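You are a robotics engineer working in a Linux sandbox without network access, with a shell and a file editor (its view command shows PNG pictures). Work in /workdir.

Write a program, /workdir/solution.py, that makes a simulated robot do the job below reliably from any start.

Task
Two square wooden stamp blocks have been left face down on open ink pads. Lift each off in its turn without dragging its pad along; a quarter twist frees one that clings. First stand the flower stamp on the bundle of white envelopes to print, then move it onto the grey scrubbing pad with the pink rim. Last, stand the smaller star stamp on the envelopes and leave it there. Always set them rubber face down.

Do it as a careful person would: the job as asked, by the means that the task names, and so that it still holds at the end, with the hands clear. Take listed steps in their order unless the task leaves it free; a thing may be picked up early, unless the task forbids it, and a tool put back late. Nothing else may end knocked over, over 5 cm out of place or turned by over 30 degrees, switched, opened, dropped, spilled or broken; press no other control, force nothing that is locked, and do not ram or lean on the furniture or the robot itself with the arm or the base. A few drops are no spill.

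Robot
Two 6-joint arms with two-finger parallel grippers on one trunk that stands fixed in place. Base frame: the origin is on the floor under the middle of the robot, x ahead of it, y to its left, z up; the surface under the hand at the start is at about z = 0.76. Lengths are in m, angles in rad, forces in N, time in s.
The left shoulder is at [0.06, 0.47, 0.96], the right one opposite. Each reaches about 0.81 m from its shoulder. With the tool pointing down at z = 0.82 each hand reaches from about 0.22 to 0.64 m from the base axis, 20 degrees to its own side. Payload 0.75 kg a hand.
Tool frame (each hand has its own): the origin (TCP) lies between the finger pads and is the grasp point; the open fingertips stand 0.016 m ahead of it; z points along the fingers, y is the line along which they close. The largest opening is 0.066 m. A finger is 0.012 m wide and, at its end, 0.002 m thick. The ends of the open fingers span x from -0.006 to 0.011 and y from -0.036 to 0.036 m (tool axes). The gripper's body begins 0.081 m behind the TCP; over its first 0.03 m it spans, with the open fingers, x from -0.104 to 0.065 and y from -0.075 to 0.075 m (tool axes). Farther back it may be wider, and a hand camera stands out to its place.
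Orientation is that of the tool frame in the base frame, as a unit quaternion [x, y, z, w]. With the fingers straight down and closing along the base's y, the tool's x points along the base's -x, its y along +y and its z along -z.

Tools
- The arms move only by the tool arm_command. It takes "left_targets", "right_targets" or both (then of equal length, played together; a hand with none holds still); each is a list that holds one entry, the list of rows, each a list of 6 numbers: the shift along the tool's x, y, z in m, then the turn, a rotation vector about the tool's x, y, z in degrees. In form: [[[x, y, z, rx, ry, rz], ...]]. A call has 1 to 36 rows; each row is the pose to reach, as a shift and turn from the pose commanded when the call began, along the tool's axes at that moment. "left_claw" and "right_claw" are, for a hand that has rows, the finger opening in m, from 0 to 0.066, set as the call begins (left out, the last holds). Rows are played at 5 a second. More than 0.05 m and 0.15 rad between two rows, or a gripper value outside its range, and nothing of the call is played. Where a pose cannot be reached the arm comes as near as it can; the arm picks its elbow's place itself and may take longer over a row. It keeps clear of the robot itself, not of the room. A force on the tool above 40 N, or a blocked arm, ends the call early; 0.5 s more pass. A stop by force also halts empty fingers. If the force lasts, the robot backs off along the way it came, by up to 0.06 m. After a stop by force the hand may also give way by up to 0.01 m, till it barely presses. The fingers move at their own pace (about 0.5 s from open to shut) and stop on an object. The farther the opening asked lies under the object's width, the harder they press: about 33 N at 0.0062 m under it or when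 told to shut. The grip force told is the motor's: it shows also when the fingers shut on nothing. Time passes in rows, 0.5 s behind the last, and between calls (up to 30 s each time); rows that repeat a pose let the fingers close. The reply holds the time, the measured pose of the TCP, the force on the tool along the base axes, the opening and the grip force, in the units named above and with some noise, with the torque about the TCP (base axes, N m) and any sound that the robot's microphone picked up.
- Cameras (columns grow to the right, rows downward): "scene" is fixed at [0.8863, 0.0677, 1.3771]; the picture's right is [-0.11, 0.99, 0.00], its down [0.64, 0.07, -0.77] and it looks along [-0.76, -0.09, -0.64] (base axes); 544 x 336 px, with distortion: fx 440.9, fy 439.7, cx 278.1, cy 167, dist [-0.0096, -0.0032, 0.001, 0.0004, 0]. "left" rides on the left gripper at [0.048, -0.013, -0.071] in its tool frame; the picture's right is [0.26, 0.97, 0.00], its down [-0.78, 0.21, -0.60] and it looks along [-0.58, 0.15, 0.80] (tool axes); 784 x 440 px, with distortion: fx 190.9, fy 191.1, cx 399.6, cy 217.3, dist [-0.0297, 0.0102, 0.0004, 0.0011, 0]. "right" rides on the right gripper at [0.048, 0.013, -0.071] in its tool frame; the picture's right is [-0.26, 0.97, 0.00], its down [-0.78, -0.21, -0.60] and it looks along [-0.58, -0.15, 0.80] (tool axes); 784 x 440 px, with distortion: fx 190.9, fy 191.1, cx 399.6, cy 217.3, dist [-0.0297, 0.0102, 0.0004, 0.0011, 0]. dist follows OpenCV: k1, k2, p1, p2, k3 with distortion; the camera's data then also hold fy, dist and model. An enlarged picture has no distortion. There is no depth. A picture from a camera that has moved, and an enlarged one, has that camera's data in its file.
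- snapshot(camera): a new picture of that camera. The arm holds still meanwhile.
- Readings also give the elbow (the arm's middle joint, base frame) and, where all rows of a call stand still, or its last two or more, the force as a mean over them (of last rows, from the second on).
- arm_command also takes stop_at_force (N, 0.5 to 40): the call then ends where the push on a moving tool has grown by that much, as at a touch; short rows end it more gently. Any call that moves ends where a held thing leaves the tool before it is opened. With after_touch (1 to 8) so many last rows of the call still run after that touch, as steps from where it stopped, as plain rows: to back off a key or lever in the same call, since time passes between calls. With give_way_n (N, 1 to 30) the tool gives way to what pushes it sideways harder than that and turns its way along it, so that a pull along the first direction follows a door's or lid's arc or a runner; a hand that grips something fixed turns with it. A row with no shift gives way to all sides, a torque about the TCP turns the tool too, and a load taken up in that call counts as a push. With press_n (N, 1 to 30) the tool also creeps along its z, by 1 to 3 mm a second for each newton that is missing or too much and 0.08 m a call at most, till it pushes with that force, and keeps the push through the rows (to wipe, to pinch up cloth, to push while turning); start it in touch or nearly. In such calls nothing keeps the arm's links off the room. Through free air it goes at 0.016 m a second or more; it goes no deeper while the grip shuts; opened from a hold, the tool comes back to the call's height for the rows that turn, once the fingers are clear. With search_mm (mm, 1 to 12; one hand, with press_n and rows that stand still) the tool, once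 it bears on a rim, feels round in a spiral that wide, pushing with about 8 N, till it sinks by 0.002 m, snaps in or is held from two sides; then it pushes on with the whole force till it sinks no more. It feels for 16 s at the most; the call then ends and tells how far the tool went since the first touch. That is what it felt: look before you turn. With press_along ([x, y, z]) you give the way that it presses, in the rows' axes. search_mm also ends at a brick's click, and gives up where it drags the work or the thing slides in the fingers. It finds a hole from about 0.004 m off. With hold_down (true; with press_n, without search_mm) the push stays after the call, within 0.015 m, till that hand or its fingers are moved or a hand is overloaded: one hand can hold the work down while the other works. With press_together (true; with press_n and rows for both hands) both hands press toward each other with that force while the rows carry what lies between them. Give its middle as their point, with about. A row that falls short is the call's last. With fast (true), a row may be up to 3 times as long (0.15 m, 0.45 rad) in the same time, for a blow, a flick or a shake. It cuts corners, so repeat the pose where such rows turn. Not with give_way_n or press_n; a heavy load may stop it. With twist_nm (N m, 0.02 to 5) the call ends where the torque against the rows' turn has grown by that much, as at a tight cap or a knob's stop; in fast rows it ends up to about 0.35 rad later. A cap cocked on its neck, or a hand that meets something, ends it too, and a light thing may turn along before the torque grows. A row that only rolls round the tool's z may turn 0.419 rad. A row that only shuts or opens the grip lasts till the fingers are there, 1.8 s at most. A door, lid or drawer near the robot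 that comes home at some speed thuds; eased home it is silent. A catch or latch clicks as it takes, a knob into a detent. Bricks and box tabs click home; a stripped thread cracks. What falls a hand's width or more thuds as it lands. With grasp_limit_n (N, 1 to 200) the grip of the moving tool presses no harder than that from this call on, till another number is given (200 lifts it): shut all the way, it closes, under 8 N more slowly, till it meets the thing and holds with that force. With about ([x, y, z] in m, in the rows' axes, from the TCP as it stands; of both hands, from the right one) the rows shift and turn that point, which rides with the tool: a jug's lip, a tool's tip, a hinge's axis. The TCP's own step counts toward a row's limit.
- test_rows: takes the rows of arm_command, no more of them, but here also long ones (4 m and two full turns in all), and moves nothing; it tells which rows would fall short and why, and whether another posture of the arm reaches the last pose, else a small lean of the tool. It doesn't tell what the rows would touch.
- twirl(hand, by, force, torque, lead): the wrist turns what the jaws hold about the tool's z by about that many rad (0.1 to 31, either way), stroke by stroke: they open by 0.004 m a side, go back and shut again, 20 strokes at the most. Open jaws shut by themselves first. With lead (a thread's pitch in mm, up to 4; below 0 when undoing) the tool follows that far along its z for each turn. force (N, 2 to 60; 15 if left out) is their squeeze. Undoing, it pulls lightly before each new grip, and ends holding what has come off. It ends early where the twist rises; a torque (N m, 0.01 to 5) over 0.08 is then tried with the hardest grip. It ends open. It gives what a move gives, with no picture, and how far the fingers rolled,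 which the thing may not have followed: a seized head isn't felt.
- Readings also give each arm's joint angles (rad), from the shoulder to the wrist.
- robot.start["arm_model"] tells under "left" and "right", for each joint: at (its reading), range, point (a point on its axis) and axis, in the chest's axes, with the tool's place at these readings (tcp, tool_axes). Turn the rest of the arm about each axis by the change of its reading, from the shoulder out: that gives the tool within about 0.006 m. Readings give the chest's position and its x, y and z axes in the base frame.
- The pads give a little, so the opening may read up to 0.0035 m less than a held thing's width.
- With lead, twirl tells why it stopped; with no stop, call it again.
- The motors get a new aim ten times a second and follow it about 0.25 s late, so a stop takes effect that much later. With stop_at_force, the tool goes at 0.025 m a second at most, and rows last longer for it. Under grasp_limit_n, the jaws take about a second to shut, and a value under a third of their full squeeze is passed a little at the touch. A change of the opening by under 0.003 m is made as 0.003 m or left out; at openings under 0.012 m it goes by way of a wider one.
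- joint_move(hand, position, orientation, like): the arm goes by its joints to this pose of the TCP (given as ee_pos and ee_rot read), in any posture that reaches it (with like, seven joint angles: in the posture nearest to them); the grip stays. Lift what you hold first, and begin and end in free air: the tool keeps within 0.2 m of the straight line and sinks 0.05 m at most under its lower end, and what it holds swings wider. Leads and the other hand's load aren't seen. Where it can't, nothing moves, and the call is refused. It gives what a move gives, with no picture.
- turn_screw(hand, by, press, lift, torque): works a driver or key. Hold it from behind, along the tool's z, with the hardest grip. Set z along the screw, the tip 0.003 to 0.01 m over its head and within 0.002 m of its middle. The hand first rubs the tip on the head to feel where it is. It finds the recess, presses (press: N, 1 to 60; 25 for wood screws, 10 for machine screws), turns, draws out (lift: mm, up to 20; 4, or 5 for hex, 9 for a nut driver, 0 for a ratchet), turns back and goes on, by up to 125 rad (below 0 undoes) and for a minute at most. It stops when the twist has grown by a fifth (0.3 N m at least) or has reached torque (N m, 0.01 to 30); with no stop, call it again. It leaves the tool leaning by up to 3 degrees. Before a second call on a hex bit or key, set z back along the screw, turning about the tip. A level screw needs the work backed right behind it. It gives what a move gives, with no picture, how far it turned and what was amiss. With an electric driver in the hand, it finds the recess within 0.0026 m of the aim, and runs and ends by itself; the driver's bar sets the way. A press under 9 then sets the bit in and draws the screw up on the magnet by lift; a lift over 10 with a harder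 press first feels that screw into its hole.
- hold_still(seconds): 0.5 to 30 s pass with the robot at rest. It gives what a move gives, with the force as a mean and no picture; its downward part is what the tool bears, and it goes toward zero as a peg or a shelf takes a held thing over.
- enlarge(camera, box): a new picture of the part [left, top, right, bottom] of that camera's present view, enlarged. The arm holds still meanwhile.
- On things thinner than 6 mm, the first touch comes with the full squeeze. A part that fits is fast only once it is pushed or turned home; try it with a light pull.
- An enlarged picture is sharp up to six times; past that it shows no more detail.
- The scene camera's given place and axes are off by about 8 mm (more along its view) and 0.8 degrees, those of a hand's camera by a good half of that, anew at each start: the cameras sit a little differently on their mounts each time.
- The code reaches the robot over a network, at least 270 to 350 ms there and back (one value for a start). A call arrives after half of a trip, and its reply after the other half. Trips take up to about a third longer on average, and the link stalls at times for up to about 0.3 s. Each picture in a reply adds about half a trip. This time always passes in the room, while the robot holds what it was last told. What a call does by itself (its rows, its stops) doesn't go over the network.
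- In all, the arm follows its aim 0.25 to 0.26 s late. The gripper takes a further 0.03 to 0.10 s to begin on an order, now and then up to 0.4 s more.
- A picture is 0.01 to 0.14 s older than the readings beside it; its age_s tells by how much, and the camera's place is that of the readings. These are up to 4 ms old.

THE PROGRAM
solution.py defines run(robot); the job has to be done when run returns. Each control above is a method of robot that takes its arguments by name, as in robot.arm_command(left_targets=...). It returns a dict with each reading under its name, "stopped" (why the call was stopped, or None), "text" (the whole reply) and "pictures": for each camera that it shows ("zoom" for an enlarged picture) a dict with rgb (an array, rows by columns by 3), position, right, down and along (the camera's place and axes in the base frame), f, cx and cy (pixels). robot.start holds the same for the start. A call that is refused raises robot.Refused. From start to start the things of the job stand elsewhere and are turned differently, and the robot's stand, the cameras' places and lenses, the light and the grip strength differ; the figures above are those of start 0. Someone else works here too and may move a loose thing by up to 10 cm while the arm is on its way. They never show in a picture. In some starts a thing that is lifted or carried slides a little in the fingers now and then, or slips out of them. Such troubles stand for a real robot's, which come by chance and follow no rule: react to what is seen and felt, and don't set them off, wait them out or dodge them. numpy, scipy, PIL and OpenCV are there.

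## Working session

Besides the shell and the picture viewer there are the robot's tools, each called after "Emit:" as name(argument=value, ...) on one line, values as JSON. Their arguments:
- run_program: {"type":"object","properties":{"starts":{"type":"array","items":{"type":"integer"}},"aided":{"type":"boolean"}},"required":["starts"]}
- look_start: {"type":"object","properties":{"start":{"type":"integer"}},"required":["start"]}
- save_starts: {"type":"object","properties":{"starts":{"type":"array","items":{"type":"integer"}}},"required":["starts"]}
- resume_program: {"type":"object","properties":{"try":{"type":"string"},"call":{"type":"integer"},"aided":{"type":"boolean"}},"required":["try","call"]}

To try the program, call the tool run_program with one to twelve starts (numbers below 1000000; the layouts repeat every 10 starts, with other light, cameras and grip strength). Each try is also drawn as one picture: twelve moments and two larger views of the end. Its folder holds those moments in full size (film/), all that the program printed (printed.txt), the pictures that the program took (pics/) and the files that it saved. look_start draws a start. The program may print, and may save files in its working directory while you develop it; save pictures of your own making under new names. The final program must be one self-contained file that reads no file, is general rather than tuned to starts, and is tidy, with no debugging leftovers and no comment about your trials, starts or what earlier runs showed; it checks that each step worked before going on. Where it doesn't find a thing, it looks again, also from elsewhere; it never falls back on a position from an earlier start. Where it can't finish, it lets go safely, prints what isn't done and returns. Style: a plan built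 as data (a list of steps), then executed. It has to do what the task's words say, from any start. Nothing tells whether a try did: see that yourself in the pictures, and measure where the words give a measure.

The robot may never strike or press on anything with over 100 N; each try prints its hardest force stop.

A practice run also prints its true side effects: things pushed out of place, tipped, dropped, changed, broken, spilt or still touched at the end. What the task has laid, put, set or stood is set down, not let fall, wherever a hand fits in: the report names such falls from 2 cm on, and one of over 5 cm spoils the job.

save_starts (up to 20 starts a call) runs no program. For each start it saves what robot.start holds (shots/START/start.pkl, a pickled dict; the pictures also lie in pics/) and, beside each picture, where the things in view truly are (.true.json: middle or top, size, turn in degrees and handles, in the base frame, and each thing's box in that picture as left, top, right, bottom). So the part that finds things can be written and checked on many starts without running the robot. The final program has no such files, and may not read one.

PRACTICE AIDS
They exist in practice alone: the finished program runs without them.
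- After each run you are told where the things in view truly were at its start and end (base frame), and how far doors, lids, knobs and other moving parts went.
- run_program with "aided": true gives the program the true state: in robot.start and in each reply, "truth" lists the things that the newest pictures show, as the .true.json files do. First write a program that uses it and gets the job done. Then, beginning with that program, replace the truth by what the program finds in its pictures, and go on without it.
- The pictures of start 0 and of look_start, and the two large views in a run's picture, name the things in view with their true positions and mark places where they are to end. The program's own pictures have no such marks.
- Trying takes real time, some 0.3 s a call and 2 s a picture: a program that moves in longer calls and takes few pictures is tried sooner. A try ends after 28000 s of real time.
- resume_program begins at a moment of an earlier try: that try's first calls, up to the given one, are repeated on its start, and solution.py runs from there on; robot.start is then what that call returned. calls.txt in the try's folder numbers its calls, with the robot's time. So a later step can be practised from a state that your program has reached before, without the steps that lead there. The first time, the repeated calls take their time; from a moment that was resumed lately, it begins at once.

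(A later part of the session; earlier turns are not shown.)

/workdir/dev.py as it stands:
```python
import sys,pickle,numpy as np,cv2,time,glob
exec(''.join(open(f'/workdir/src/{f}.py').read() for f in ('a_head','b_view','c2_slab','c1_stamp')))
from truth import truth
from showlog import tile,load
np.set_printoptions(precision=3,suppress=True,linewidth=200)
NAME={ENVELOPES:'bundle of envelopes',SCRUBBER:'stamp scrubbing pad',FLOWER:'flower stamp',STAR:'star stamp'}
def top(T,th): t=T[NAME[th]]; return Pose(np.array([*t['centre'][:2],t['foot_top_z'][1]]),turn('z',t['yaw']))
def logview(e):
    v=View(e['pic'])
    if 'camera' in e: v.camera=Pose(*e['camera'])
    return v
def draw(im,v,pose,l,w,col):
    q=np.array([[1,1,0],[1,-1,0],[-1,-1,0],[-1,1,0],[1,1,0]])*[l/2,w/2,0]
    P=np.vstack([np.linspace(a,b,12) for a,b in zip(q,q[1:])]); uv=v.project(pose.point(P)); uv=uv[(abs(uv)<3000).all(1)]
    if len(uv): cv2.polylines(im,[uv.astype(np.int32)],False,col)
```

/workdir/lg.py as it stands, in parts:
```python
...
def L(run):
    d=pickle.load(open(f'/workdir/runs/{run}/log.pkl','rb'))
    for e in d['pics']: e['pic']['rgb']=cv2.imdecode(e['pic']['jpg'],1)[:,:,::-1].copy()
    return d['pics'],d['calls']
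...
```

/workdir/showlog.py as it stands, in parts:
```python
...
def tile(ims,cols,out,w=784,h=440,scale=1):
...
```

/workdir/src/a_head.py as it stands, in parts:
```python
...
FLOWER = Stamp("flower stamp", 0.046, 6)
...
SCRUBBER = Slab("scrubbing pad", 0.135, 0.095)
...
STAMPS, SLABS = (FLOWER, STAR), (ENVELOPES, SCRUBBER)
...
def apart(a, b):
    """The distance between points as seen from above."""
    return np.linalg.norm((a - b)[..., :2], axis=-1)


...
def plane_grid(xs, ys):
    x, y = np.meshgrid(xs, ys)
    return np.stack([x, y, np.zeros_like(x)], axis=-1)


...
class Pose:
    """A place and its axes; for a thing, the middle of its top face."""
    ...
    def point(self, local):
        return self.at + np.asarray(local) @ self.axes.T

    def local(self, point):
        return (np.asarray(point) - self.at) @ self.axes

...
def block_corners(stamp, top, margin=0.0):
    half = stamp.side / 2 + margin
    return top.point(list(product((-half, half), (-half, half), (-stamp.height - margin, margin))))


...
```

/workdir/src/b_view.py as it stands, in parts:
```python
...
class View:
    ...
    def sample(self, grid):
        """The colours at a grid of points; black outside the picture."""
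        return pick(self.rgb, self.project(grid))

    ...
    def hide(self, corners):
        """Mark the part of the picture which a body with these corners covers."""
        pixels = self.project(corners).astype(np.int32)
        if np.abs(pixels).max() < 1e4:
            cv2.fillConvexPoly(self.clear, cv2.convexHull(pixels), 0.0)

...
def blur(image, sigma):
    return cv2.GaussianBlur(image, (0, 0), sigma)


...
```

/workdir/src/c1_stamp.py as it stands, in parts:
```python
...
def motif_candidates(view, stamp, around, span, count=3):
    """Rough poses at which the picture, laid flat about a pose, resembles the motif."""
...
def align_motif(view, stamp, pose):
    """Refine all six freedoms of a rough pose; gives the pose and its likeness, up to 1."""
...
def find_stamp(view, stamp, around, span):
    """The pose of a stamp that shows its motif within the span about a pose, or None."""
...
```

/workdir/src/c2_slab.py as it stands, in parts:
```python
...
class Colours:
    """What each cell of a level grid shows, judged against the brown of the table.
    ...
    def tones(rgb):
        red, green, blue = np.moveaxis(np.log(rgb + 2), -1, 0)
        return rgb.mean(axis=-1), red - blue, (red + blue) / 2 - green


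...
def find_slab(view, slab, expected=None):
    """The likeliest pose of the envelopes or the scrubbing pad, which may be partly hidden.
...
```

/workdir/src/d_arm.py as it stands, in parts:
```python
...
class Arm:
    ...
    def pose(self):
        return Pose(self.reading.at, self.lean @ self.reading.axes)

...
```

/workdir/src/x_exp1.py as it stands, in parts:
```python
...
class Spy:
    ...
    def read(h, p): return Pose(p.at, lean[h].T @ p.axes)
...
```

Emit:
run_program(starts=[7,11,12,14,15,16,18,19], aided=true)

```text
start 7: the program ran to its end; ended at 413 s after 237 calls; force stops 0; side effects: none; picture: runs/009_start7/film.png
truly, at the start (base frame, m): flower stamp middle [0.47, 0.17, 0.787], turned -90.0 degrees; bundle of envelopes middle [0.345, 0.175, 0.767], turned -84.0 degrees; stamp scrubbing pad middle [0.384, -0.184, 0.767], turned 107.0 degrees; star stamp middle [0.48, 0.04, 0.787], turned -90.0 degrees; blue ink pad middle [0.47, 0.17, 0.768], turned -90.0 degrees; red ink pad middle [0.48, 0.04, 0.768], turned -90.0 degrees; ink roller middle [0.567, -0.17, 0.767], turned -90.0 degrees; white card with a blue corner middle [0.589, 0.276, 0.761], its own corners [[0.52, 0.331, 0.76], [0.519, 0.223, 0.76], [0.659, 0.222, 0.76], [0.659, 0.33, 0.76]], 100% lying open; blending tool for blue ink middle [0.603, 0.194, 0.773], turned -84.0 degrees; rubber roller middle [0.635, -0.17, 0.776], turned to 1.8 degrees (shut 0.0, open 360.0); blue foam pad middle [0.642, 0.199, 0.779], turned -84.0 degrees; craft heat tool middle [0.596, -0.285, 0.785], turned -90.0 degrees; heat tool switch middle [0.655, -0.286, 0.815], turned to -12.0 degrees (shut -12.0, open 12.0)
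truly, at the end (base frame, m): flower stamp middle [0.383, -0.182, 0.786], turned -140.0 degrees; bundle of envelopes middle [0.345, 0.175, 0.767], turned -84.0 degrees; stamp scrubbing pad middle [0.387, -0.181, 0.767], turned 107.0 degrees; star stamp middle [0.48, 0.04, 0.787], turned -90.0 degrees; embosser lever middle [0.567, -0.49, 0.875], turned to -0.0 degrees (shut 0.0, open 33.0); blue ink pad middle [0.47, 0.171, 0.768], turned -90.0 degrees; craft heat tool middle [0.596, -0.285, 0.785], turned -90.0 degrees; white card with a blue corner middle [0.589, 0.276, 0.761], its own corners [[0.52, 0.331, 0.76], [0.519, 0.223, 0.76], [0.659, 0.222, 0.76], [0.659, 0.33, 0.76]], 100% lying open; ink roller middle [0.567, -0.17, 0.767], turned -90.0 degrees; heat tool switch middle [0.655, -0.286, 0.815], turned to -12.0 degrees (shut -12.0, open 12.0); seal embosser middle [0.587, -0.49, 0.803], turned -90.0 degrees; embosser die middle [0.61, -0.49, 0.783], slid to -0.0 (shut 0.0, open 0.008); blending tool for blue ink middle [0.603, 0.194, 0.773], turned -84.0 degrees; red ink pad middle [0.48, 0.04, 0.768], turned -90.0 degrees; blue foam pad middle [0.642, 0.199, 0.779], turned -84.0 degrees
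truly, parts that move: rubber roller turns from 0 (shut) to 360 (open) degrees: 1.8 at the start, 1.8 to 1.8 on the way, 1.8 at the end; heat tool switch turns from -12 (shut) to 12 (open) degrees: -12 at the start, -12 to -12 on the way, -12 at the end; embosser lever turns from 0 (shut) to 33 (open) degrees: -0 at the start, -0 to -0 on the way, -0 at the end; embosser die slides from 0 (shut) to 8 (open) mm: -0 at the start, -0 to -0 on the way, -0 at the end
Trying to stand the flower stamp on the scrubbing pad: the right arm fell short of its aim.
Trying to stand the flower stamp on the scrubbing pad: no camera finds the scrubbing pad.
Trying to stand the flower stamp on the scrubbing pad: no camera finds the scrubbing pad.
Trying to stand the flower stamp on the scrubbing pad: no camera finds the scrubbing pad.
Trying to stand the flower stamp on the scrubbing pad: no camera finds the scrubbing pad.
Trying to stand the flower stamp on the scrubbing pad: no camera finds the scrubbing pad.
Trying to stand the flower stamp on the scrubbing pad: no camera finds the scrubbing pad.
Not done: stand the flower stamp on the scrubbing pad.
Not done: stand the star stamp on the envelopes.

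start 11: the program ran to its end; ended at 143 s after 89 calls; force stops 0; side effects: none; picture: runs/009_start11/film.png
truly, at the start (base frame, m): flower stamp middle [0.47, 0.17, 0.787], turned -90.0 degrees; bundle of envelopes middle [0.311, 0.123, 0.767], turned 71.0 degrees; stamp scrubbing pad middle [0.328, -0.147, 0.767], turned -142.0 degrees; star stamp middle [0.48, 0.04, 0.787], turned -90.0 degrees; blue ink pad middle [0.47, 0.17, 0.768], turned -90.0 degrees; red ink pad middle [0.48, 0.04, 0.768], turned -90.0 degrees; white card with a blue corner middle [0.589, 0.276, 0.761], its own corners [[0.52, 0.331, 0.76], [0.519, 0.223, 0.76], [0.659, 0.222, 0.76], [0.659, 0.33, 0.76]], 100% lying open; ink roller middle [0.567, -0.17, 0.767], turned -90.0 degrees; blending tool for blue ink middle [0.603, 0.194, 0.773], turned -84.0 degrees; blue foam pad middle [0.642, 0.199, 0.779], turned -84.0 degrees; rubber roller middle [0.635, -0.17, 0.776], turned to 1.8 degrees (shut 0.0, open 360.0); craft heat tool middle [0.596, -0.285, 0.785], turned -90.0 degrees; heat tool switch middle [0.655, -0.286, 0.815], turned to -12.0 degrees (shut -12.0, open 12.0); blue ink pad lid middle [0.684, 0.451, 0.767], turned -64.0 degrees
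truly, at the end (base frame, m): flower stamp middle [0.329, -0.146, 0.786], turned -132.0 degrees; bundle of envelopes middle [0.314, 0.119, 0.767], turned 71.0 degrees; stamp scrubbing pad middle [0.331, -0.143, 0.767], turned -142.0 degrees; star stamp middle [0.321, 0.132, 0.786], turned -139.0 degrees; embosser lever middle [0.567, -0.49, 0.875], turned to -0.0 degrees (shut 0.0, open 33.0); blue ink pad middle [0.47, 0.172, 0.768], turned -90.0 degrees; craft heat tool middle [0.596, -0.285, 0.785], turned -90.0 degrees; white card with a blue corner middle [0.589, 0.276, 0.761], its own corners [[0.52, 0.331, 0.76], [0.519, 0.223, 0.76], [0.659, 0.222, 0.76], [0.659, 0.33, 0.76]], 100% lying open; ink roller middle [0.567, -0.17, 0.767], turned -90.0 degrees; heat tool switch middle [0.655, -0.286, 0.815], turned to -12.0 degrees (shut -12.0, open 12.0); seal embosser middle [0.587, -0.49, 0.803], turned -90.0 degrees; embosser die middle [0.61, -0.49, 0.783], slid to -0.0 (shut 0.0, open 0.008); red ink pad middle [0.48, 0.038, 0.768], turned -90.0 degrees; rubber roller middle [0.635, -0.17, 0.776], turned to 1.8 degrees (shut 0.0, open 360.0)
truly, parts that move: rubber roller turns from 0 (shut) to 360 (open) degrees: 1.8 at the start, 1.8 to 1.8 on the way, 1.8 at the end; heat tool switch turns from -12 (shut) to 12 (open) degrees: -12 at the start, -12 to -12 on the way, -12 at the end; embosser lever turns from 0 (shut) to 33 (open) degrees: -0 at the start, -0 to -0 on the way, -0 at the end; embosser die slides from 0 (shut) to 8 (open) mm: -0 at the start, -0 to -0 on the way, -0 at the end
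Done: both stamps stand where they should.

start 12: the program ran to its end; ended at 157 s after 103 calls; force stops 0; side effects: none; picture: runs/009_start12/film.png
truly, at the start (base frame, m): flower stamp middle [0.47, 0.17, 0.787], turned -90.0 degrees; bundle of envelopes middle [0.292, 0.139, 0.767], turned -94.0 degrees; stamp scrubbing pad middle [0.359, -0.15, 0.767], turned -24.0 degrees; star stamp middle [0.48, 0.04, 0.787], turned -90.0 degrees; blue ink pad middle [0.47, 0.17, 0.768], turned -90.0 degrees; red ink pad middle [0.48, 0.04, 0.768], turned -90.0 degrees; blending tool for blue ink middle [0.603, 0.194, 0.773], turned -84.0 degrees; white card with a blue corner middle [0.589, 0.276, 0.761], its own corners [[0.52, 0.331, 0.76], [0.519, 0.223, 0.76], [0.659, 0.222, 0.76], [0.659, 0.33, 0.76]], 100% lying open; blue foam pad middle [0.642, 0.199, 0.779], turned -84.0 degrees; ink roller middle [0.567, -0.17, 0.767], turned -90.0 degrees; rubber roller middle [0.635, -0.17, 0.776], turned to 1.8 degrees (shut 0.0, open 360.0); craft heat tool middle [0.596, -0.285, 0.785], turned -90.0 degrees; heat tool switch middle [0.655, -0.286, 0.815], turned to -12.0 degrees (shut -12.0, open 12.0)
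truly, at the end (base frame, m): flower stamp middle [0.356, -0.144, 0.786], turned -132.0 degrees; bundle of envelopes middle [0.295, 0.137, 0.767], turned -94.0 degrees; stamp scrubbing pad middle [0.354, -0.143, 0.767], turned -24.0 degrees; star stamp middle [0.297, 0.152, 0.786], turned -138.0 degrees; embosser lever middle [0.567, -0.49, 0.875], turned to -0.0 degrees (shut 0.0, open 33.0); blue ink pad middle [0.47, 0.171, 0.768], turned -90.0 degrees; craft heat tool middle [0.596, -0.285, 0.785], turned -90.0 degrees; ink roller middle [0.567, -0.17, 0.767], turned -90.0 degrees; white card with a blue corner middle [0.589, 0.276, 0.761], its own corners [[0.52, 0.331, 0.76], [0.519, 0.223, 0.76], [0.659, 0.222, 0.76], [0.659, 0.33, 0.76]], 100% lying open; heat tool switch middle [0.655, -0.286, 0.815], turned to -12.0 degrees (shut -12.0, open 12.0); seal embosser middle [0.587, -0.49, 0.803], turned -90.0 degrees; embosser die middle [0.61, -0.49, 0.783], slid to -0.0 (shut 0.0, open 0.008); blending tool for blue ink middle [0.603, 0.194, 0.773], turned -84.0 degrees; red ink pad middle [0.48, 0.04, 0.768], turned -90.0 degrees; blue foam pad middle [0.642, 0.199, 0.779], turned -84.0 degrees; rubber roller middle [0.635, -0.17, 0.776], turned to 1.8 degrees (shut 0.0, open 360.0)
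truly, parts that move: rubber roller turns from 0 (shut) to 360 (open) degrees: 1.8 at the start, 1.8 to 1.8 on the way, 1.8 at the end; heat tool switch turns from -12 (shut) to 12 (open) degrees: -12 at the start, -12 to -12 on the way, -12 at the end; embosser lever turns from 0 (shut) to 33 (open) degrees: -0 at the start, -0 to -0 on the way, -0 at the end; embosser die slides from 0 (shut) to 8 (open) mm: -0 at the start, -0 to -0 on the way, -0 at the end
Done: both stamps stand where they should.

start 14: the program ran to its end; ended at 546 s after 301 calls; force stops 0; side effects: none; picture: runs/009_start14/film.png
truly, at the start (base frame, m): flower stamp middle [0.47, 0.17, 0.787], turned -90.0 degrees; bundle of envelopes middle [0.29, 0.095, 0.767], turned -85.0 degrees; stamp scrubbing pad middle [0.401, -0.155, 0.767], turned 147.0 degrees; star stamp middle [0.48, 0.04, 0.787], turned -90.0 degrees; red ink pad middle [0.48, 0.04, 0.768], turned -90.0 degrees; ink roller middle [0.567, -0.17, 0.767], turned -90.0 degrees; blue ink pad middle [0.47, 0.17, 0.768], turned -90.0 degrees; rubber roller middle [0.635, -0.17, 0.776], turned to 1.8 degrees (shut 0.0, open 360.0); white card with a blue corner middle [0.589, 0.276, 0.761], its own corners [[0.52, 0.331, 0.76], [0.519, 0.223, 0.76], [0.659, 0.222, 0.76], [0.659, 0.33, 0.76]], 100% lying open; blending tool for blue ink middle [0.603, 0.194, 0.773], turned -84.0 degrees; craft heat tool middle [0.596, -0.285, 0.785], turned -90.0 degrees; blue foam pad middle [0.642, 0.199, 0.779], turned -84.0 degrees; heat tool switch middle [0.655, -0.286, 0.815], turned to -12.0 degrees (shut -12.0, open 12.0)
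truly, at the end (base frame, m): flower stamp middle [0.401, -0.151, 0.786], turned -132.0 degrees; bundle of envelopes middle [0.291, 0.092, 0.767], turned -85.0 degrees; stamp scrubbing pad middle [0.404, -0.152, 0.767], turned 148.0 degrees; star stamp middle [0.286, 0.108, 0.786], turned -63.0 degrees; embosser lever middle [0.567, -0.49, 0.875], turned to -0.0 degrees (shut 0.0, open 33.0); blue ink pad middle [0.47, 0.171, 0.768], turned -90.0 degrees; craft heat tool middle [0.596, -0.285, 0.785], turned -90.0 degrees; white card with a blue corner middle [0.589, 0.276, 0.761], its own corners [[0.52, 0.331, 0.76], [0.519, 0.223, 0.76], [0.659, 0.222, 0.76], [0.659, 0.33, 0.76]], 100% lying open; ink roller middle [0.567, -0.17, 0.767], turned -90.0 degrees; heat tool switch middle [0.655, -0.286, 0.815], turned to -12.0 degrees (shut -12.0, open 12.0); seal embosser middle [0.587, -0.49, 0.803], turned -90.0 degrees; embosser die middle [0.61, -0.49, 0.783], slid to -0.0 (shut 0.0, open 0.008); blending tool for blue ink middle [0.603, 0.194, 0.773], turned -84.0 degrees; red ink pad middle [0.479, 0.04, 0.768], turned -90.0 degrees; blue foam pad middle [0.642, 0.199, 0.779], turned -84.0 degrees; rubber roller middle [0.635, -0.17, 0.776], turned to 1.8 degrees (shut 0.0, open 360.0)
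truly, parts that move: rubber roller turns from 0 (shut) to 360 (open) degrees: 1.8 at the start, 1.8 to 1.8 on the way, 1.8 at the end; heat tool switch turns from -12 (shut) to 12 (open) degrees: -12 at the start, -12 to -12 on the way, -12 at the end; embosser die slides from 0 (shut) to 8 (open) mm: -0 at the start, -0 to -0 on the way, -0 at the end; embosser lever turns from 0 (shut) to 33 (open) degrees: -0 at the start, -0 to -0 on the way, -0 at the end
Trying to stand the flower stamp on the scrubbing pad: no camera finds the scrubbing pad.
Trying to stand the flower stamp on the scrubbing pad: no camera finds the scrubbing pad.
Trying to stand the flower stamp on the scrubbing pad: no camera finds the scrubbing pad.
Trying to stand the flower stamp on the scrubbing pad: no camera finds the scrubbing pad.
Trying to stand the flower stamp on the scrubbing pad: no camera finds the scrubbing pad.
Trying to stand the flower stamp on the scrubbing pad: no camera finds the scrubbing pad.
Trying to stand the flower stamp on the scrubbing pad: no camera finds the scrubbing pad.
Not done: stand the flower stamp on the scrubbing pad.

start 15: the program ran to its end; ended at 142 s after 91 calls; force stops 0; side effects: none; picture: runs/009_start15/film.png
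truly, at the start (base frame, m): flower stamp middle [0.47, 0.17, 0.787], turned -90.0 degrees; bundle of envelopes middle [0.336, 0.165, 0.767], turned -98.0 degrees; stamp scrubbing pad middle [0.402, -0.107, 0.767], turned -128.0 degrees; star stamp middle [0.48, 0.04, 0.787], turned -90.0 degrees; blue ink pad middle [0.47, 0.17, 0.768], turned -90.0 degrees; red ink pad middle [0.48, 0.04, 0.768], turned -90.0 degrees; ink roller middle [0.567, -0.17, 0.767], turned -90.0 degrees; white card with a blue corner middle [0.589, 0.277, 0.761], its own corners [[0.52, 0.331, 0.76], [0.519, 0.223, 0.76], [0.659, 0.222, 0.76], [0.659, 0.33, 0.76]], 100% lying open; blending tool for blue ink middle [0.603, 0.194, 0.773], turned -84.0 degrees; blue foam pad middle [0.642, 0.199, 0.779], turned -84.0 degrees; rubber roller middle [0.635, -0.17, 0.776], turned to 1.8 degrees (shut 0.0, open 360.0); craft heat tool middle [0.596, -0.285, 0.785], turned -90.0 degrees; heat tool switch middle [0.655, -0.286, 0.815], turned to -12.0 degrees (shut -12.0, open 12.0); blue ink pad lid middle [0.684, 0.451, 0.767], turned -64.0 degrees
truly, at the end (base frame, m): flower stamp middle [0.404, -0.106, 0.786], turned -130.0 degrees; bundle of envelopes middle [0.338, 0.164, 0.767], turned -98.0 degrees; stamp scrubbing pad middle [0.404, -0.104, 0.767], turned -128.0 degrees; star stamp middle [0.339, 0.176, 0.786], turned -131.0 degrees; embosser lever middle [0.568, -0.49, 0.875], turned to -0.0 degrees (shut 0.0, open 33.0); blue ink pad middle [0.471, 0.17, 0.768], turned -90.0 degrees; craft heat tool middle [0.596, -0.285, 0.785], turned -90.0 degrees; ink roller middle [0.567, -0.17, 0.767], turned -90.0 degrees; white card with a blue corner middle [0.589, 0.277, 0.761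], its own corners [[0.52, 0.331, 0.76], [0.519, 0.223, 0.76], [0.659, 0.222, 0.76], [0.659, 0.33, 0.76]], 100% lying open; heat tool switch middle [0.655, -0.286, 0.815], turned to -12.0 degrees (shut -12.0, open 12.0); seal embosser middle [0.587, -0.49, 0.803], turned -90.0 degrees; embosser die middle [0.61, -0.49, 0.783], slid to -0.0 (shut 0.0, open 0.008); red ink pad middle [0.481, 0.041, 0.768], turned -90.0 degrees; rubber roller middle [0.635, -0.17, 0.776], turned to 1.8 degrees (shut 0.0, open 360.0)
truly, parts that move: rubber roller turns from 0 (shut) to 360 (open) degrees: 1.8 at the start, 1.8 to 1.8 on the way, 1.8 at the end; heat tool switch turns from -12 (shut) to 12 (open) degrees: -12 at the start, -12 to -12 on the way, -12 at the end; embosser lever turns from 0 (shut) to 33 (open) degrees: -0 at the start, -0 to -0 on the way, -0 at the end; embosser die slides from 0 (shut) to 8 (open) mm: -0 at the start, -0 to -0 on the way, -0 at the end
Done: both stamps stand where they should.

start 16: the program ran to its end; ended at 148 s after 94 calls; force stops 0; side effects: none; picture: runs/009_start16/film.png
truly, at the start (base frame, m): flower stamp middle [0.47, 0.17, 0.787], turned -90.0 degrees; bundle of envelopes middle [0.31, 0.113, 0.767], turned -79.0 degrees; stamp scrubbing pad middle [0.386, -0.189, 0.767], turned 34.0 degrees; star stamp middle [0.48, 0.04, 0.787], turned -90.0 degrees; red ink pad middle [0.48, 0.04, 0.768], turned -90.0 degrees; ink roller middle [0.567, -0.17, 0.767], turned -90.0 degrees; blue ink pad middle [0.47, 0.17, 0.768], turned -90.0 degrees; rubber roller middle [0.635, -0.17, 0.776], turned to 1.8 degrees (shut 0.0, open 360.0); craft heat tool middle [0.596, -0.285, 0.785], turned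 -90.0 degrees; heat tool switch middle [0.655, -0.286, 0.815], turned to -12.0 degrees (shut -12.0, open 12.0); blending tool for blue ink middle [0.603, 0.194, 0.773], turned -84.0 degrees; white card with a blue corner middle [0.589, 0.276, 0.761], its own corners [[0.52, 0.331, 0.76], [0.519, 0.223, 0.76], [0.659, 0.222, 0.76], [0.659, 0.33, 0.76]], 100% lying open; blue foam pad middle [0.642, 0.199, 0.779], turned -84.0 degrees
truly, at the end (base frame, m): flower stamp middle [0.387, -0.187, 0.786], turned -138.0 degrees; bundle of envelopes middle [0.312, 0.112, 0.767], turned -79.0 degrees; stamp scrubbing pad middle [0.389, -0.185, 0.767], turned 34.0 degrees; star stamp middle [0.308, 0.123, 0.786], turned -141.0 degrees; embosser lever middle [0.567, -0.49, 0.875], turned to -0.0 degrees (shut 0.0, open 33.0); blue ink pad middle [0.47, 0.169, 0.768], turned -90.0 degrees; craft heat tool middle [0.596, -0.285, 0.785], turned -90.0 degrees; ink roller middle [0.567, -0.17, 0.767], turned -90.0 degrees; white card with a blue corner middle [0.589, 0.276, 0.761], its own corners [[0.52, 0.331, 0.76], [0.519, 0.223, 0.76], [0.659, 0.222, 0.76], [0.659, 0.33, 0.76]], 100% lying open; heat tool switch middle [0.655, -0.286, 0.815], turned to -12.0 degrees (shut -12.0, open 12.0); seal embosser middle [0.587, -0.49, 0.803], turned -90.0 degrees; blending tool for blue ink middle [0.603, 0.194, 0.773], turned -84.0 degrees; embosser die middle [0.61, -0.49, 0.783], slid to -0.0 (shut 0.0, open 0.008); red ink pad middle [0.479, 0.04, 0.768], turned -90.0 degrees; blue foam pad middle [0.642, 0.199, 0.779], turned -84.0 degrees; rubber roller middle [0.635, -0.17, 0.776], turned to 1.8 degrees (shut 0.0, open 360.0)
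truly, parts that move: rubber roller turns from 0 (shut) to 360 (open) degrees: 1.8 at the start, 1.8 to 1.8 on the way, 1.8 at the end; heat tool switch turns from -12 (shut) to 12 (open) degrees: -12 at the start, -12 to -12 on the way, -12 at the end; embosser lever turns from 0 (shut) to 33 (open) degrees: -0 at the start, -0 to -0 on the way, -0 at the end; embosser die slides from 0 (shut) to 8 (open) mm: -0 at the start, -0 to -0 on the way, -0 at the end
Done: both stamps stand where they should.

start 18: the program ran to its end; ended at 153 s after 94 calls; force stops 0; side effects: none; picture: runs/009_start18/film.png
truly, at the start (base frame, m): flower stamp middle [0.47, 0.17, 0.787], turned -90.0 degrees; bundle of envelopes middle [0.317, 0.179, 0.767], turned 118.0 degrees; stamp scrubbing pad middle [0.384, -0.178, 0.767], turned 83.0 degrees; star stamp middle [0.48, 0.04, 0.787], turned -90.0 degrees; blue ink pad middle [0.47, 0.17, 0.768], turned -90.0 degrees; white card with a blue corner middle [0.589, 0.277, 0.761], its own corners [[0.52, 0.331, 0.76], [0.519, 0.223, 0.76], [0.659, 0.222, 0.76], [0.659, 0.33, 0.76]], 100% lying open; blending tool for blue ink middle [0.603, 0.194, 0.773], turned -84.0 degrees; red ink pad middle [0.48, 0.04, 0.768], turned -90.0 degrees; blue foam pad middle [0.642, 0.199, 0.779], turned -84.0 degrees; ink roller middle [0.567, -0.17, 0.767], turned -90.0 degrees; rubber roller middle [0.635, -0.17, 0.776], turned to 1.8 degrees (shut 0.0, open 360.0); craft heat tool middle [0.596, -0.285, 0.785], turned -90.0 degrees; blue ink pad lid middle [0.684, 0.451, 0.767], turned -64.0 degrees; heat tool switch middle [0.655, -0.286, 0.815], turned to -12.0 degrees (shut -12.0, open 12.0); teal ink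 pad lid middle [0.8, 0.26, 0.772], turned -87.0 degrees
truly, at the end (base frame, m): flower stamp middle [0.382, -0.175, 0.786], turned -143.0 degrees; bundle of envelopes middle [0.318, 0.178, 0.767], turned 118.0 degrees; stamp scrubbing pad middle [0.385, -0.176, 0.767], turned 83.0 degrees; star stamp middle [0.313, 0.194, 0.786], turned -134.0 degrees; embosser lever middle [0.568, -0.49, 0.875], turned to -0.0 degrees (shut 0.0, open 33.0); blue ink pad middle [0.47, 0.173, 0.768], turned -90.0 degrees; craft heat tool middle [0.596, -0.285, 0.785], turned -90.0 degrees; white card with a blue corner middle [0.589, 0.277, 0.761], its own corners [[0.52, 0.331, 0.76], [0.519, 0.223, 0.76], [0.659, 0.222, 0.76], [0.659, 0.33, 0.76]], 100% lying open; ink roller middle [0.567, -0.17, 0.767], turned -90.0 degrees; heat tool switch middle [0.655, -0.286, 0.815], turned to -12.0 degrees (shut -12.0, open 12.0); seal embosser middle [0.587, -0.49, 0.803], turned -90.0 degrees; embosser die middle [0.61, -0.49, 0.783], slid to -0.0 (shut 0.0, open 0.008); red ink pad middle [0.48, 0.04, 0.768], turned -90.0 degrees; rubber roller middle [0.635, -0.17, 0.776], turned to 1.8 degrees (shut 0.0, open 360.0)
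truly, parts that move: rubber roller turns from 0 (shut) to 360 (open) degrees: 1.8 at the start, 1.8 to 1.8 on the way, 1.8 at the end; heat tool switch turns from -12 (shut) to 12 (open) degrees: -12 at the start, -12 to -12 on the way, -12 at the end; embosser lever turns from 0 (shut) to 33 (open) degrees: -0 at the start, -0 to -0 on the way, -0 at the end; embosser die slides from 0 (shut) to 8 (open) mm: -0 at the start, -0 to -0 on the way, -0 at the end
Done: both stamps stand where they should.

start 19: the program ran to its end; ended at 564 s after 461 calls; force stops 0; side effects: stamp flower tipped; picture: runs/009_start19/film.png
truly, at the start (base frame, m): flower stamp middle [0.47, 0.07, 0.787], turned -90.0 degrees; bundle of envelopes middle [0.35, 0.096, 0.767], turned 88.0 degrees; stamp scrubbing pad middle [0.302, -0.192, 0.767], turned -51.0 degrees; star stamp middle [0.48, -0.06, 0.787], turned -90.0 degrees; blue ink pad middle [0.47, 0.07, 0.768], turned -90.0 degrees; red ink pad middle [0.48, -0.06, 0.768], turned -90.0 degrees; white card with a blue corner middle [0.589, 0.177, 0.761], its own corners [[0.52, 0.231, 0.76], [0.519, 0.123, 0.76], [0.659, 0.122, 0.76], [0.659, 0.23, 0.76]], 100% lying open; blending tool for blue ink middle [0.603, 0.094, 0.773], turned -84.0 degrees; blue foam pad middle [0.642, 0.099, 0.779], turned -84.0 degrees; ink roller middle [0.567, -0.27, 0.767], turned -90.0 degrees; rubber roller middle [0.635, -0.27, 0.776], turned to 1.8 degrees (shut 0.0, open 360.0); blue ink pad lid middle [0.684, 0.351, 0.767], turned -64.0 degrees; craft heat tool middle [0.596, -0.385, 0.785], turned -90.0 degrees; heat tool switch middle [0.655, -0.386, 0.815], turned to -12.0 degrees (shut -12.0, open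 12.0)
truly, at the end (base frame, m): flower stamp middle [0.428, 0.068, 0.783], turned -66.0 degrees; bundle of envelopes middle [0.349, 0.096, 0.767], turned 88.0 degrees; stamp scrubbing pad middle [0.302, -0.192, 0.767], turned -51.0 degrees; star stamp middle [0.48, -0.06, 0.787], turned -90.0 degrees; ink roller middle [0.567, -0.27, 0.767], turned -90.0 degrees; craft heat tool middle [0.596, -0.385, 0.785], turned -90.0 degrees; embosser lever middle [0.568, -0.59, 0.875], turned to -0.0 degrees (shut 0.0, open 33.0); heat tool switch middle [0.655, -0.386, 0.815], turned to -12.0 degrees (shut -12.0, open 12.0); blue ink pad middle [0.493, 0.076, 0.768], turned -78.0 degrees; rubber roller middle [0.635, -0.27, 0.776], turned to 1.8 degrees (shut 0.0, open 360.0); red ink pad middle [0.48, -0.06, 0.768], turned -90.0 degrees; white card with a blue corner middle [0.589, 0.177, 0.761], its own corners [[0.52, 0.231, 0.76], [0.519, 0.123, 0.76], [0.659, 0.122, 0.76], [0.659, 0.23, 0.76]], 100% lying open; blank white card middle [0.575, 0.525, 0.761], its own corners [[0.502, 0.575, 0.76], [0.508, 0.467, 0.76], [0.648, 0.475, 0.76], [0.642, 0.583, 0.76]], 100% lying open; blue ink pad lid middle [0.684, 0.351, 0.767], turned -64.0 degrees; blending tool for blue ink middle [0.603, 0.094, 0.773], turned -84.0 degrees
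truly, parts that move: rubber roller turns from 0 (shut) to 360 (open) degrees: 1.8 at the start, 1.8 to 1.8 on the way, 1.8 at the end; heat tool switch turns from -12 (shut) to 12 (open) degrees: -12 at the start, -12 to -12 on the way, -12 at the end; embosser lever turns from 0 (shut) to 33 (open) degrees: -0 at the start, -0 to -0 on the way, -0 at the end; embosser die slides from 0 (shut) to 8 (open) mm: -0 at the start, -0 to -0 on the way, -0 at the end
Trying to stand the flower stamp on the envelopes: the left arm was stopped: stopped in row 5 (left hand): the held thing left the tool; the commanded pose is now the measured one.
Trying to stand the flower stamp on the envelopes: no camera finds the flower stamp.
Trying to stand the flower stamp on the envelopes: no camera finds the flower stamp.
Trying to stand the flower stamp on the envelopes: no camera finds the flower stamp.
Trying to stand the flower stamp on the envelopes: no camera finds the flower stamp.
Trying to stand the flower stamp on the envelopes: no camera finds the flower stamp.
Trying to stand the flower stamp on the envelopes: no camera finds the flower stamp.
Not done: stand the flower stamp on the envelopes.
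Not done: stand the flower stamp on the scrubbing pad.
Not done: stand the star stamp on the envelopes.
```

```bash
cd /workdir && python3 lg.py 009_start19 10 30 | cut -c1-170; python3 lg.py 009_start7 30 90 1 | cut -c1-170;  python3 lg.py 009_start12 0 200 1 | cut -c1-170; python3 -c "
from lg import *
P,C=L('009_start19'); print([(i,e['call'],e['cam']) for i,e in enumerate(P) if 15<e['call']<32]); print(C[-1]['truth']['flower stamp']); print([c['text'] for c in C if c['stopped']])"
```

```text
10 fetch/calibrate pic9 left  
11 fetch/go_to_see/travel l [468,53,900] w66 miss[-2,1,-1]  
12 fetch/sight pic10 left  
13 fetch/close_in/travel l [468,67,868] w66 miss[-2,2,-2]  
14 fetch/close_in/home_on/settle l [469,67,833] w66 miss[0,2,0]  
15 fetch/close_in/home_on/settle l [470,63,833] w66 miss[1,0,0]  
16 fetch/close_in/home_on/sight pic11 left  
17 fetch/close_in/home_on/settle l [470,66,798] w66 miss[0,2,0]  
18 fetch/close_in/home_on/sight pic12 left  
19 fetch/grip/claw l [469,67,797] w45  
20 ft_off_pad/look_behind_load/look_past_load pic13 left  
21 fetch/lift_off_pad/lift_to/rise_to l [470,68,807] w45 miss[1,2,0]  F[471,72,789] -90/0 
22 ft_off_pad/look_behind_load/look_past_load pic14 left  
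23 deliver/carry/lift_to/rise_to l [470,70,821] w45 miss[0,2,0]  F[471,73,803] -90/0 
24 deliver/carry l [411,70,823] w0 miss[70,3,2]  F[428,68,783] -66/90 b[493,76,768] -78/0 stopped in row 5 (left hand): the held thing left the tool; the commanded pose i
25 recover/release/claw l [411,70,823] w66  
26 recover/rise_to l [411,67,883] w66 miss[0,-3,13]  
27 locate/search pic15 scene  
28 locate/search/search_stamp/enlarge pic16 scene zoom  
29 locate/search/search_stamp/enlarge pic17 scene zoom  
30 locate/search/search_stamp/enlarge pic18 scene zoom  
47 deliver/carry/lift_to/rise_to r [346,152,821] w45 miss[0,-2,-2]  F[348,151,812] -113/1 
48 deliver/carry r [377,-200,821] w45 miss[0,-1,-2]  F[378,-202,809] -142/1 
50 deliver/touch_down/settle r [381,-179,809] w45 miss[3,5,5] Fz3  F[384,-181,800] -141/2 
51 deliver/touch_down/settle r [376,-187,802] w45 miss[0,1,1] Fz6  F[379,-188,792] -140/1 
52 deliver/touch_down r [379,-184,796] w45 miss[1,1,3] Fz9  F[381,-185,786] -141/0 P[385,-182,767] 107/0 
53 deliver/touch_down r [381,-182,795] w45 miss[2,3,7] Fz14  F[383,-183,786] -141/0 P[387,-181,767] 107/0 
0 search pic3 scene  F[470,170,787] -90/0 S[480,40,787] -90/0 E[292,139,767] -94/0 P[359,-150,767] -24/0 b[470,170,768] -90/0 r[480,40,768] -90/0 
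22 fetch/lift_off_pad/lift_to/rise_to l [476,167,811] w45 miss[1,1,1]  F[471,171,798] -90/0 
24 deliver/carry/lift_to/rise_to l [476,168,825] w45 miss[0,1,0]  F[470,171,812] -90/0 
25 deliver/carry l [297,143,825] w45 miss[0,1,0]  F[290,148,811] -105/2 
27 deliver/carry l [294,113,825] w45 miss[-1,1,1]  F[288,118,811] -106/2 
29 deliver/touch_down/settle l [298,109,808] w45 miss[0,0,1] Fz3  F[292,114,794] -106/2 
30 deliver/touch_down l [299,109,801] w45 miss[0,0,6] Fz14  F[294,115,787] -106/2 
33 deliver/release/claw l [300,108,800] w66  F[294,114,786] -106/0 
49 fetch/grip/claw r [293,113,792] w45  E[294,138,767] -94/0 
50 deliver/carry/lift_to/rise_to r [293,110,819] w45 miss[0,-2,0]  F[294,112,813] -106/0 
51 deliver/carry r [355,-134,818] w45 miss[0,0,0]  F[355,-132,812] -130/1 
53 deliver/carry r [358,-152,819] w45 miss[0,0,0]  F[358,-150,812] -132/0 
55 deliver/touch_down/settle r [359,-153,800] w45 miss[-2,-1,-1] Fz6  F[359,-151,794] -132/1 
56 deliver/touch_down r [361,-153,792] w45 miss[0,0,4] Fz10  F[360,-150,786] -132/0 
59 deliver/release/claw r [362,-152,793] w66  F[356,-144,786] -132/0 P[354,-143,767] -24/0 
81 fetch/lift_off_pad/lift_to/rise_to l [481,32,816] w37 miss[0,0,1]  S[479,39,800] -90/0 
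83 deliver/carry/lift_to/rise_to l [481,33,827] w37 miss[-1,0,2]  S[479,39,811] -91/0 
84 deliver/carry l [298,178,823] w37 miss[-1,1,-2]  S[297,184,809] -134/1 
86 deliver/carry l [291,145,825] w37 miss[0,1,0]  S[289,152,811] -139/2 
88 deliver/touch_down/settle l [296,145,805] w37 miss[0,1,-1] Fz5  S[296,152,791] -138/2 
89 deliver/touch_down l [296,144,800] w37 miss[0,1,6] Fz19  S[297,152,786] -138/1 
[(11, 17, 'left'), (12, 19, 'left'), (13, 21, 'left'), (14, 23, 'left'), (15, 28, 'scene'), (16, 29, 'scene'), (17, 30, 'scene'), (18, 31, 'scene')]
{'name': 'flower stamp', 'centre': [0.428, 0.068, 0.783], 'size': [0.046, 0.046, 0.024], 'yaw': -66.0, 'tilt': 90, 'foot_top_z': [0.76, 0.806]}
['clock: 35.3\nleft_ee_pos: [0.4111, 0.0701, 0.8229]\nleft_ee_rot: [0.507, 0.862, -0.002, 0.003]\nleft_contact_force: [-5.2, 5.6, -0.4]\nleft_wrist_torque: [-0.13, -0.26, 0.01]\nleft_width: 0.0\nleft_finger_force: 23.4\nleft_joint angles: [0.85, 0.771, 0.0, 1.178, 0.002, 1.185, -0.215]\nleft_elbow: [0.226, 0.2811, 1.133]\nright_ee_pos: [0.3164, -0.3324, 1.0208]\nright_ee_rot: [0.001, 1.0, -0.001, -0.001]\nright_contact_force: [2.4, 1.4, 3.8]\nright_wrist_torque: [-0.18, 0.27, -0.04]\nright_width: 0.066\nright_finger_force: 0.0\nright_joint angles: [0.492, -0.211, 0.0, 1.934, 0.0, 1.424, 0.492]\nright_elbow: [0.']
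```

```bash
cd /workdir && python3 -c "
from lg import *
P,C=L('009_start19'); 
ims=[P[13]['pic']['rgb'][40:300,200:660],P[14]['pic']['rgb'][40:300,200:660],P[16]['pic']['rgb']]
h=[i for i,e in enumerate(P) if e['cam']!='scene' and e['call']>30][:3]; print(h,[(P[i]['cam'],P[i]['zoom']) for i in h])
tile(ims+[P[i]['pic']['rgb'] for i in h],3,'view/t.png',523,294)
for i in (12,13,14):
    e=P[i]; v=logview(e); st=e['state']; tool=Pose(np.array(st['left_ee_pos']),e['lean']@Rotation.from_quat(st['left_ee_rot']).as_matrix()); p=find_stamp(v,FLOWER,top(e['truth'],FLOWER),.05); print(tool.local(p.at)*1e3,p.slope,st['left_width'],st['left_finger_force'],e['mount'])
"; python3 lg.py 009_start7 30 44 | cut -c1-150
```

```text
[30, 31, 32] [('left', False), ('left', True), ('left', True)]
[ 1.06  -1.    -2.747] 0.4759798241476754 0.066 0.1 [ 0.001  0.002 -0.003]
30 deliver/touch_down/relax l [355,154,795] w45 Fz-2  
31 deliver/release/claw l [355,154,795] w66  
32 deliver/check_standing/rise_to l [355,154,871] w66 miss[0,0,1]  
33 deliver/check_standing/sight pic17 left  
34 locate/search pic18 scene  
35 locate/search/search_stamp/enlarge pic19 scene zoom  
36 fetch/make_room_for/park/travel l [320,330,1020] w66 miss[-1,0,0]  
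37 fetch/calibrate pic20 right  
38 fetch/go_to_see/travel r [332,121,897] w66 miss[-2,-1,-3]  
39 fetch/sight pic21 right  
40 fetch/close_in/travel r [343,159,872] w66 miss[-1,1,2]  
41 fetch/close_in/home_on/settle r [343,157,831] w66 miss[-2,-1,-2]  
42 fetch/close_in/home_on/settle r [345,157,831] w66 miss[-1,-1,-3]  
43 fetch/close_in/home_on/sight pic22 right  
44 fetch/close_in/home_on/settle r [346,154,797] w66 miss[0,-2,-1]  Traceback (most recent call last):
  File "<string>", line 8, in <module>
    e=P[i]; v=logview(e); st=e['state']; tool=Pose(np.array(st['left_ee_pos']),e['lean']@Rotation.from_quat(st['left_ee_rot']).as_matrix()); p=find_stamp(v,FLOWER,top(e['truth'],FLOWER),.05); print(tool.local(p.at)*1e3,p.slope,st['left_width'],st['left_finger_force'],e['mount'])
                                                                                                                                                                                                                 ^^^^
AttributeError: 'NoneType' object has no attribute 'at'
```

View /workdir/view/t.png

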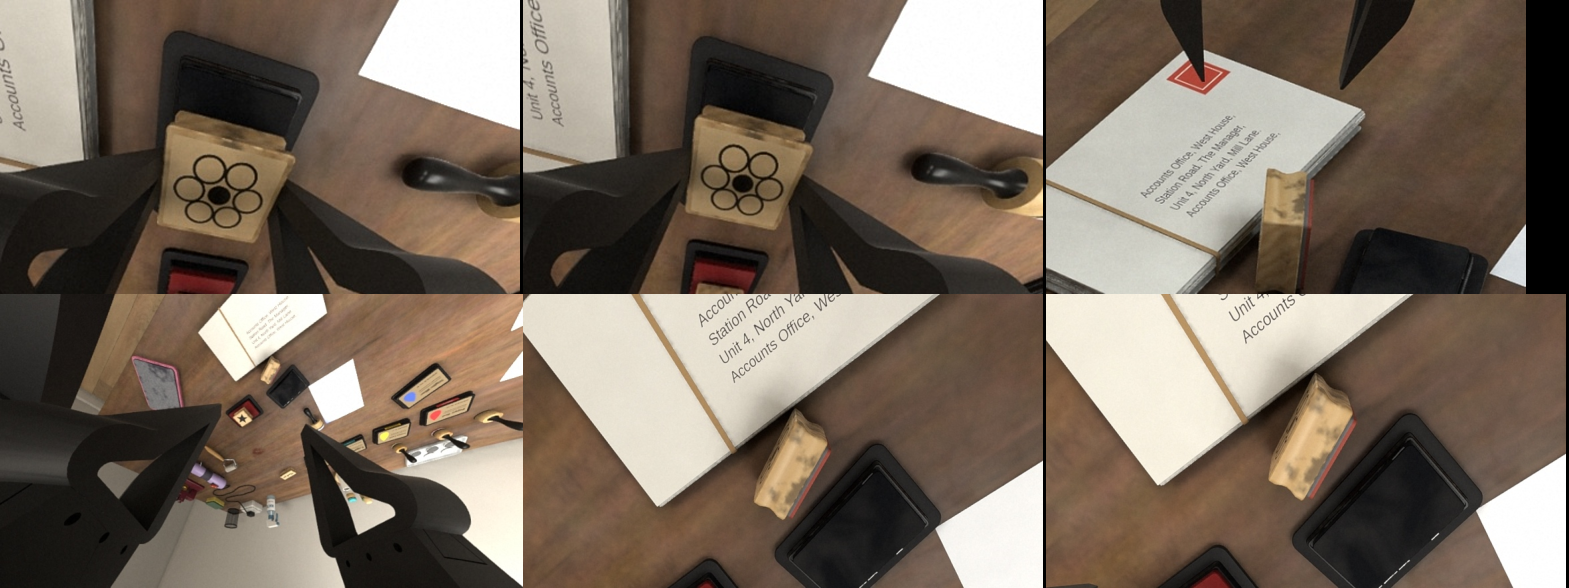

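```bash
cd /workdir && cat > t8.py <<'EOF'
from lg import *
P,C=L('009_start19'); ims=[]
print(C[21]['text'][-330:-300], [C[i]['state']['left_width'] for i in (19,21,23)],[C[i]['state']['left_finger_force'] for i in (19,21,23)])
for i in (13,14):
    e=P[i]; v=logview(e); t=top(e['truth'],FLOWER); g=t.point(plane_grid(*[np.arange(-.018,.018,.001)]*2)); print('light',np.median(Colours(v,g).light))
    for r in motif_candidates(v,FLOWER,t,.04): p,l=align_motif(v,FLOWER,r); print(i,(p.at-t.at)*1e3,l)
for run,first in (('009_start7',56),('009_start14',100)):
    P,C=L(run); n=0
    for i,e in enumerate(P):
        if e['call']>=first and not e['zoom'] and n<(6 if first==56 else 3):
            n+=1; v=logview(e); t=top(e['truth'],SCRUBBER); p=find_stamp(v,FLOWER,top(e['truth'],FLOWER),.06) or top(e['truth'],FLOWER); v.hide(block_corners(FLOWER,p,.008)); g=find_slab(v,SCRUBBER,t); print(run,i,e['tag'][-25:],e['cam'],(g.pose.at-t.at)*1e3,round(g.seen,2),round(g.wrong,2))
            if n in (1,2,3):
                G=t.point(plane_grid(*[np.arange(-.1,.1,.001)]*2)); c=Colours(v,G); im=v.sample(G).astype(np.uint8); m=np.zeros_like(im); m[c.table]=(120,70,20); m[c.grey]=(128,128,128); m[c.pink]=(255,0,255); m[c.white]=255; ims.append(np.hstack([im,m])); print('   light',np.percentile(c.light[65:135,40:70],[20,50,80]))
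tile(ims,3,'view/t.png',400,200)
EOF
python3 t8.py; python3 lg.py 009_start7 52 60 | cut -c1-150
```

```text
775]
left_elbow: [0.2611, 0.27 [0.0449, 0.0449, 0.0449] [32.6, 33.1, 33.2]
light 1.1225002
light 1.137068
009_start7 25 locate/search scene [ -4. -11.   0.] 0.23 0.0
   light [0.658 0.886 1.018]
009_start7 32 locate/search scene [ -4. -11.   0.] 0.31 0.0
   light [0.799 1.066 1.261]
009_start7 34 locate/search right [-7. 10.  0.] 0.43 0.0
   light [0.803 1.123 1.405]
009_start7 35 locate/search right [-7. 10.  0.] 0.44 0.0
009_start7 36 locate/search left [ 5. 10.  0.] 0.27 0.0
009_start7 37 locate/search right [-1.  4.  0.] 0.23 0.0
009_start14 43 till_stands/locate/search left [15. -4.  0.] 0.07 0.0
   light [0.    0.    0.433]
009_start14 44 till_stands/locate/search right [0. 8. 0.] 0.37 0.0
   light [0.869 1.278 1.589]
009_start14 45 till_stands/locate/search left [12.  5.  0.] 0.26 0.0
   light [0.    0.    1.009]
52 deliver/touch_down r [379,-184,796] w45 miss[1,1,3] Fz9  F[381,-185,786] -141/0 P[385,-182,767] 107/0 
53 deliver/touch_down r [381,-182,795] w45 miss[2,3,7] Fz14  F[383,-183,786] -141/0 P[387,-181,767] 107/0 
54 deliver/touch_down/relax r [381,-182,795] w45 Fz-2  
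55 deliver/release/claw r [381,-181,796] w66  
56 deliver/check_standing/rise_to r [380,-181,833] w66 miss[-1,0,-37]  
57 recover/rise_to r [387,-175,879] w66 miss[7,6,9]  
58 locate/search pic25 scene  
59 locate/search/search_stamp/enlarge pic26 scene zoom  
60 locate/search/search_stamp/enlarge pic27 scene zoom  
```

View /workdir/view/t.png

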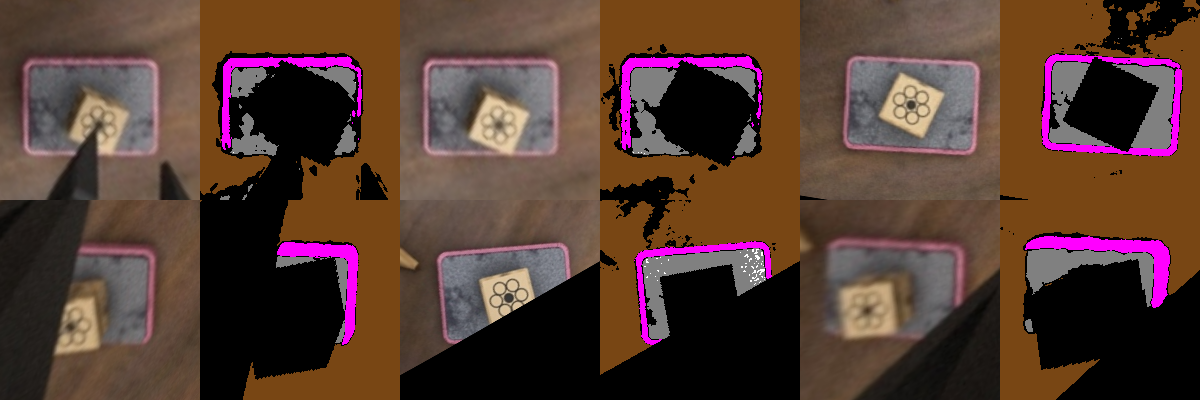

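```bash
cd /workdir && cat > t9.py <<'EOF'
from lg import *
P,C=L('009_start7')
for i in (55,56,57): c=C[i]; print(c['n'],c['state']['clock'],c['state']['right_joint angles'],c['qaim'],c['state']['right_contact_force'],c['aim'][0])
print(open('runs/009_start7/calls.txt').read().split('\n')[56][:400])
W=[];T=[]
for run in sorted(glob.glob('runs/009*')):
    P,C=L(run[5:]); w=[];tb=[]
    for e in P[3:45]:
        v=logview(e)
        l,wa,m=Colours.tones(blur(v.rgb,1)[::3,::3]); brown=(wa>.3)&(wa<.7)&(abs(m)<.1)&(l>35)
        if brown.mean()<.01: continue
        l0,w0,m0=np.median(l[brown]),np.median(wa[brown]),np.median(m[brown]); tb.append([m0,w0,*np.percentile(m[brown]-m0,[2,10])])
        if 'sight' in e['tag'] or 'load' in e['tag']:
            for st in STAMPS:
                t=top(e['truth'],st); h=e['cam']
                if apart(t.at,np.array(e['state'][h+'_ee_pos']))<.05 and e['truth'][NAME[st]]['tilt']<5:
                    l,wa,m=Colours.tones(v.sample(t.point(plane_grid(*[np.arange(-.015,.015,.001)]*2)))); k=l>np.median(l); w.append([np.median(l[k])/l0,np.median(wa[k])-w0,np.median(m[k])-m0])
    w=np.array(w); print(run,'wood min',w.min(0),'max',w.max(0),'table',np.median(tb,0),np.ptp(tb,axis=0)[:2])
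EOF
python3 t9.py
```

```text
4 84.3 [0.749, 0.375, 0.0, 2.251, -2.882, 0.126, 2.869] [ 0.747  0.357  2.247 -2.864  0.124  2.859] [2.8, 3.3, 0.2] [ 0.385 -0.178  0.805]Traceback (most recent call last):
  File "/workdir/t9.py", line 3, in <module>
    for i in (55,56,57): c=C[i]; print(c['n'],c['state']['clock'],c['state']['right_joint angles'],c['qaim'],c['state']['right_contact_force'],c['aim'][0])
                                                                                                   ~^^^^^^^^
KeyError: 'qaim'
```

```bash
cd /workdir && sed -i '2,4d' t9.py && python3 t9.py
```

```text
runs/009_start11 wood min [ 1.209 -0.269 -0.061] max [ 2.529 -0.043 -0.017] table [ 0.005  0.46  -0.067 -0.043] [0.039 0.153]
runs/009_start12 wood min [ 1.187 -0.225 -0.061] max [ 2.449 -0.013 -0.035] table [-0.002  0.472 -0.068 -0.043] [0.037 0.101]
runs/009_start14 wood min [ 1.053 -0.23  -0.082] max [ 2.575  0.032 -0.029] table [ 0.01   0.421 -0.069 -0.042] [0.059 0.175]
runs/009_start15 wood min [ 1.572 -0.206 -0.064] max [ 2.604 -0.014 -0.036] table [ 0.014  0.526 -0.069 -0.039] [0.012 0.255]
runs/009_start16 wood min [ 1.473 -0.219 -0.062] max [ 2.552 -0.035 -0.037] table [ 0.009  0.492 -0.068 -0.044] [0.031 0.151]
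runs/009_start18 wood min [ 1.529 -0.231 -0.06 ] max [ 2.603 -0.026 -0.037] table [ 0.017  0.48  -0.067 -0.044] [0.037 0.131]
runs/009_start19 wood min [ 1.231 -0.147 -0.074] max [ 2.262  0.037 -0.053] table [-0.003  0.486 -0.071 -0.044] [0.025 0.104]
runs/009_start7 wood min [ 1.776 -0.239 -0.058] max [ 2.281 -0.063 -0.032] table [ 0.008  0.427 -0.065 -0.046] [0.048 0.106]
```

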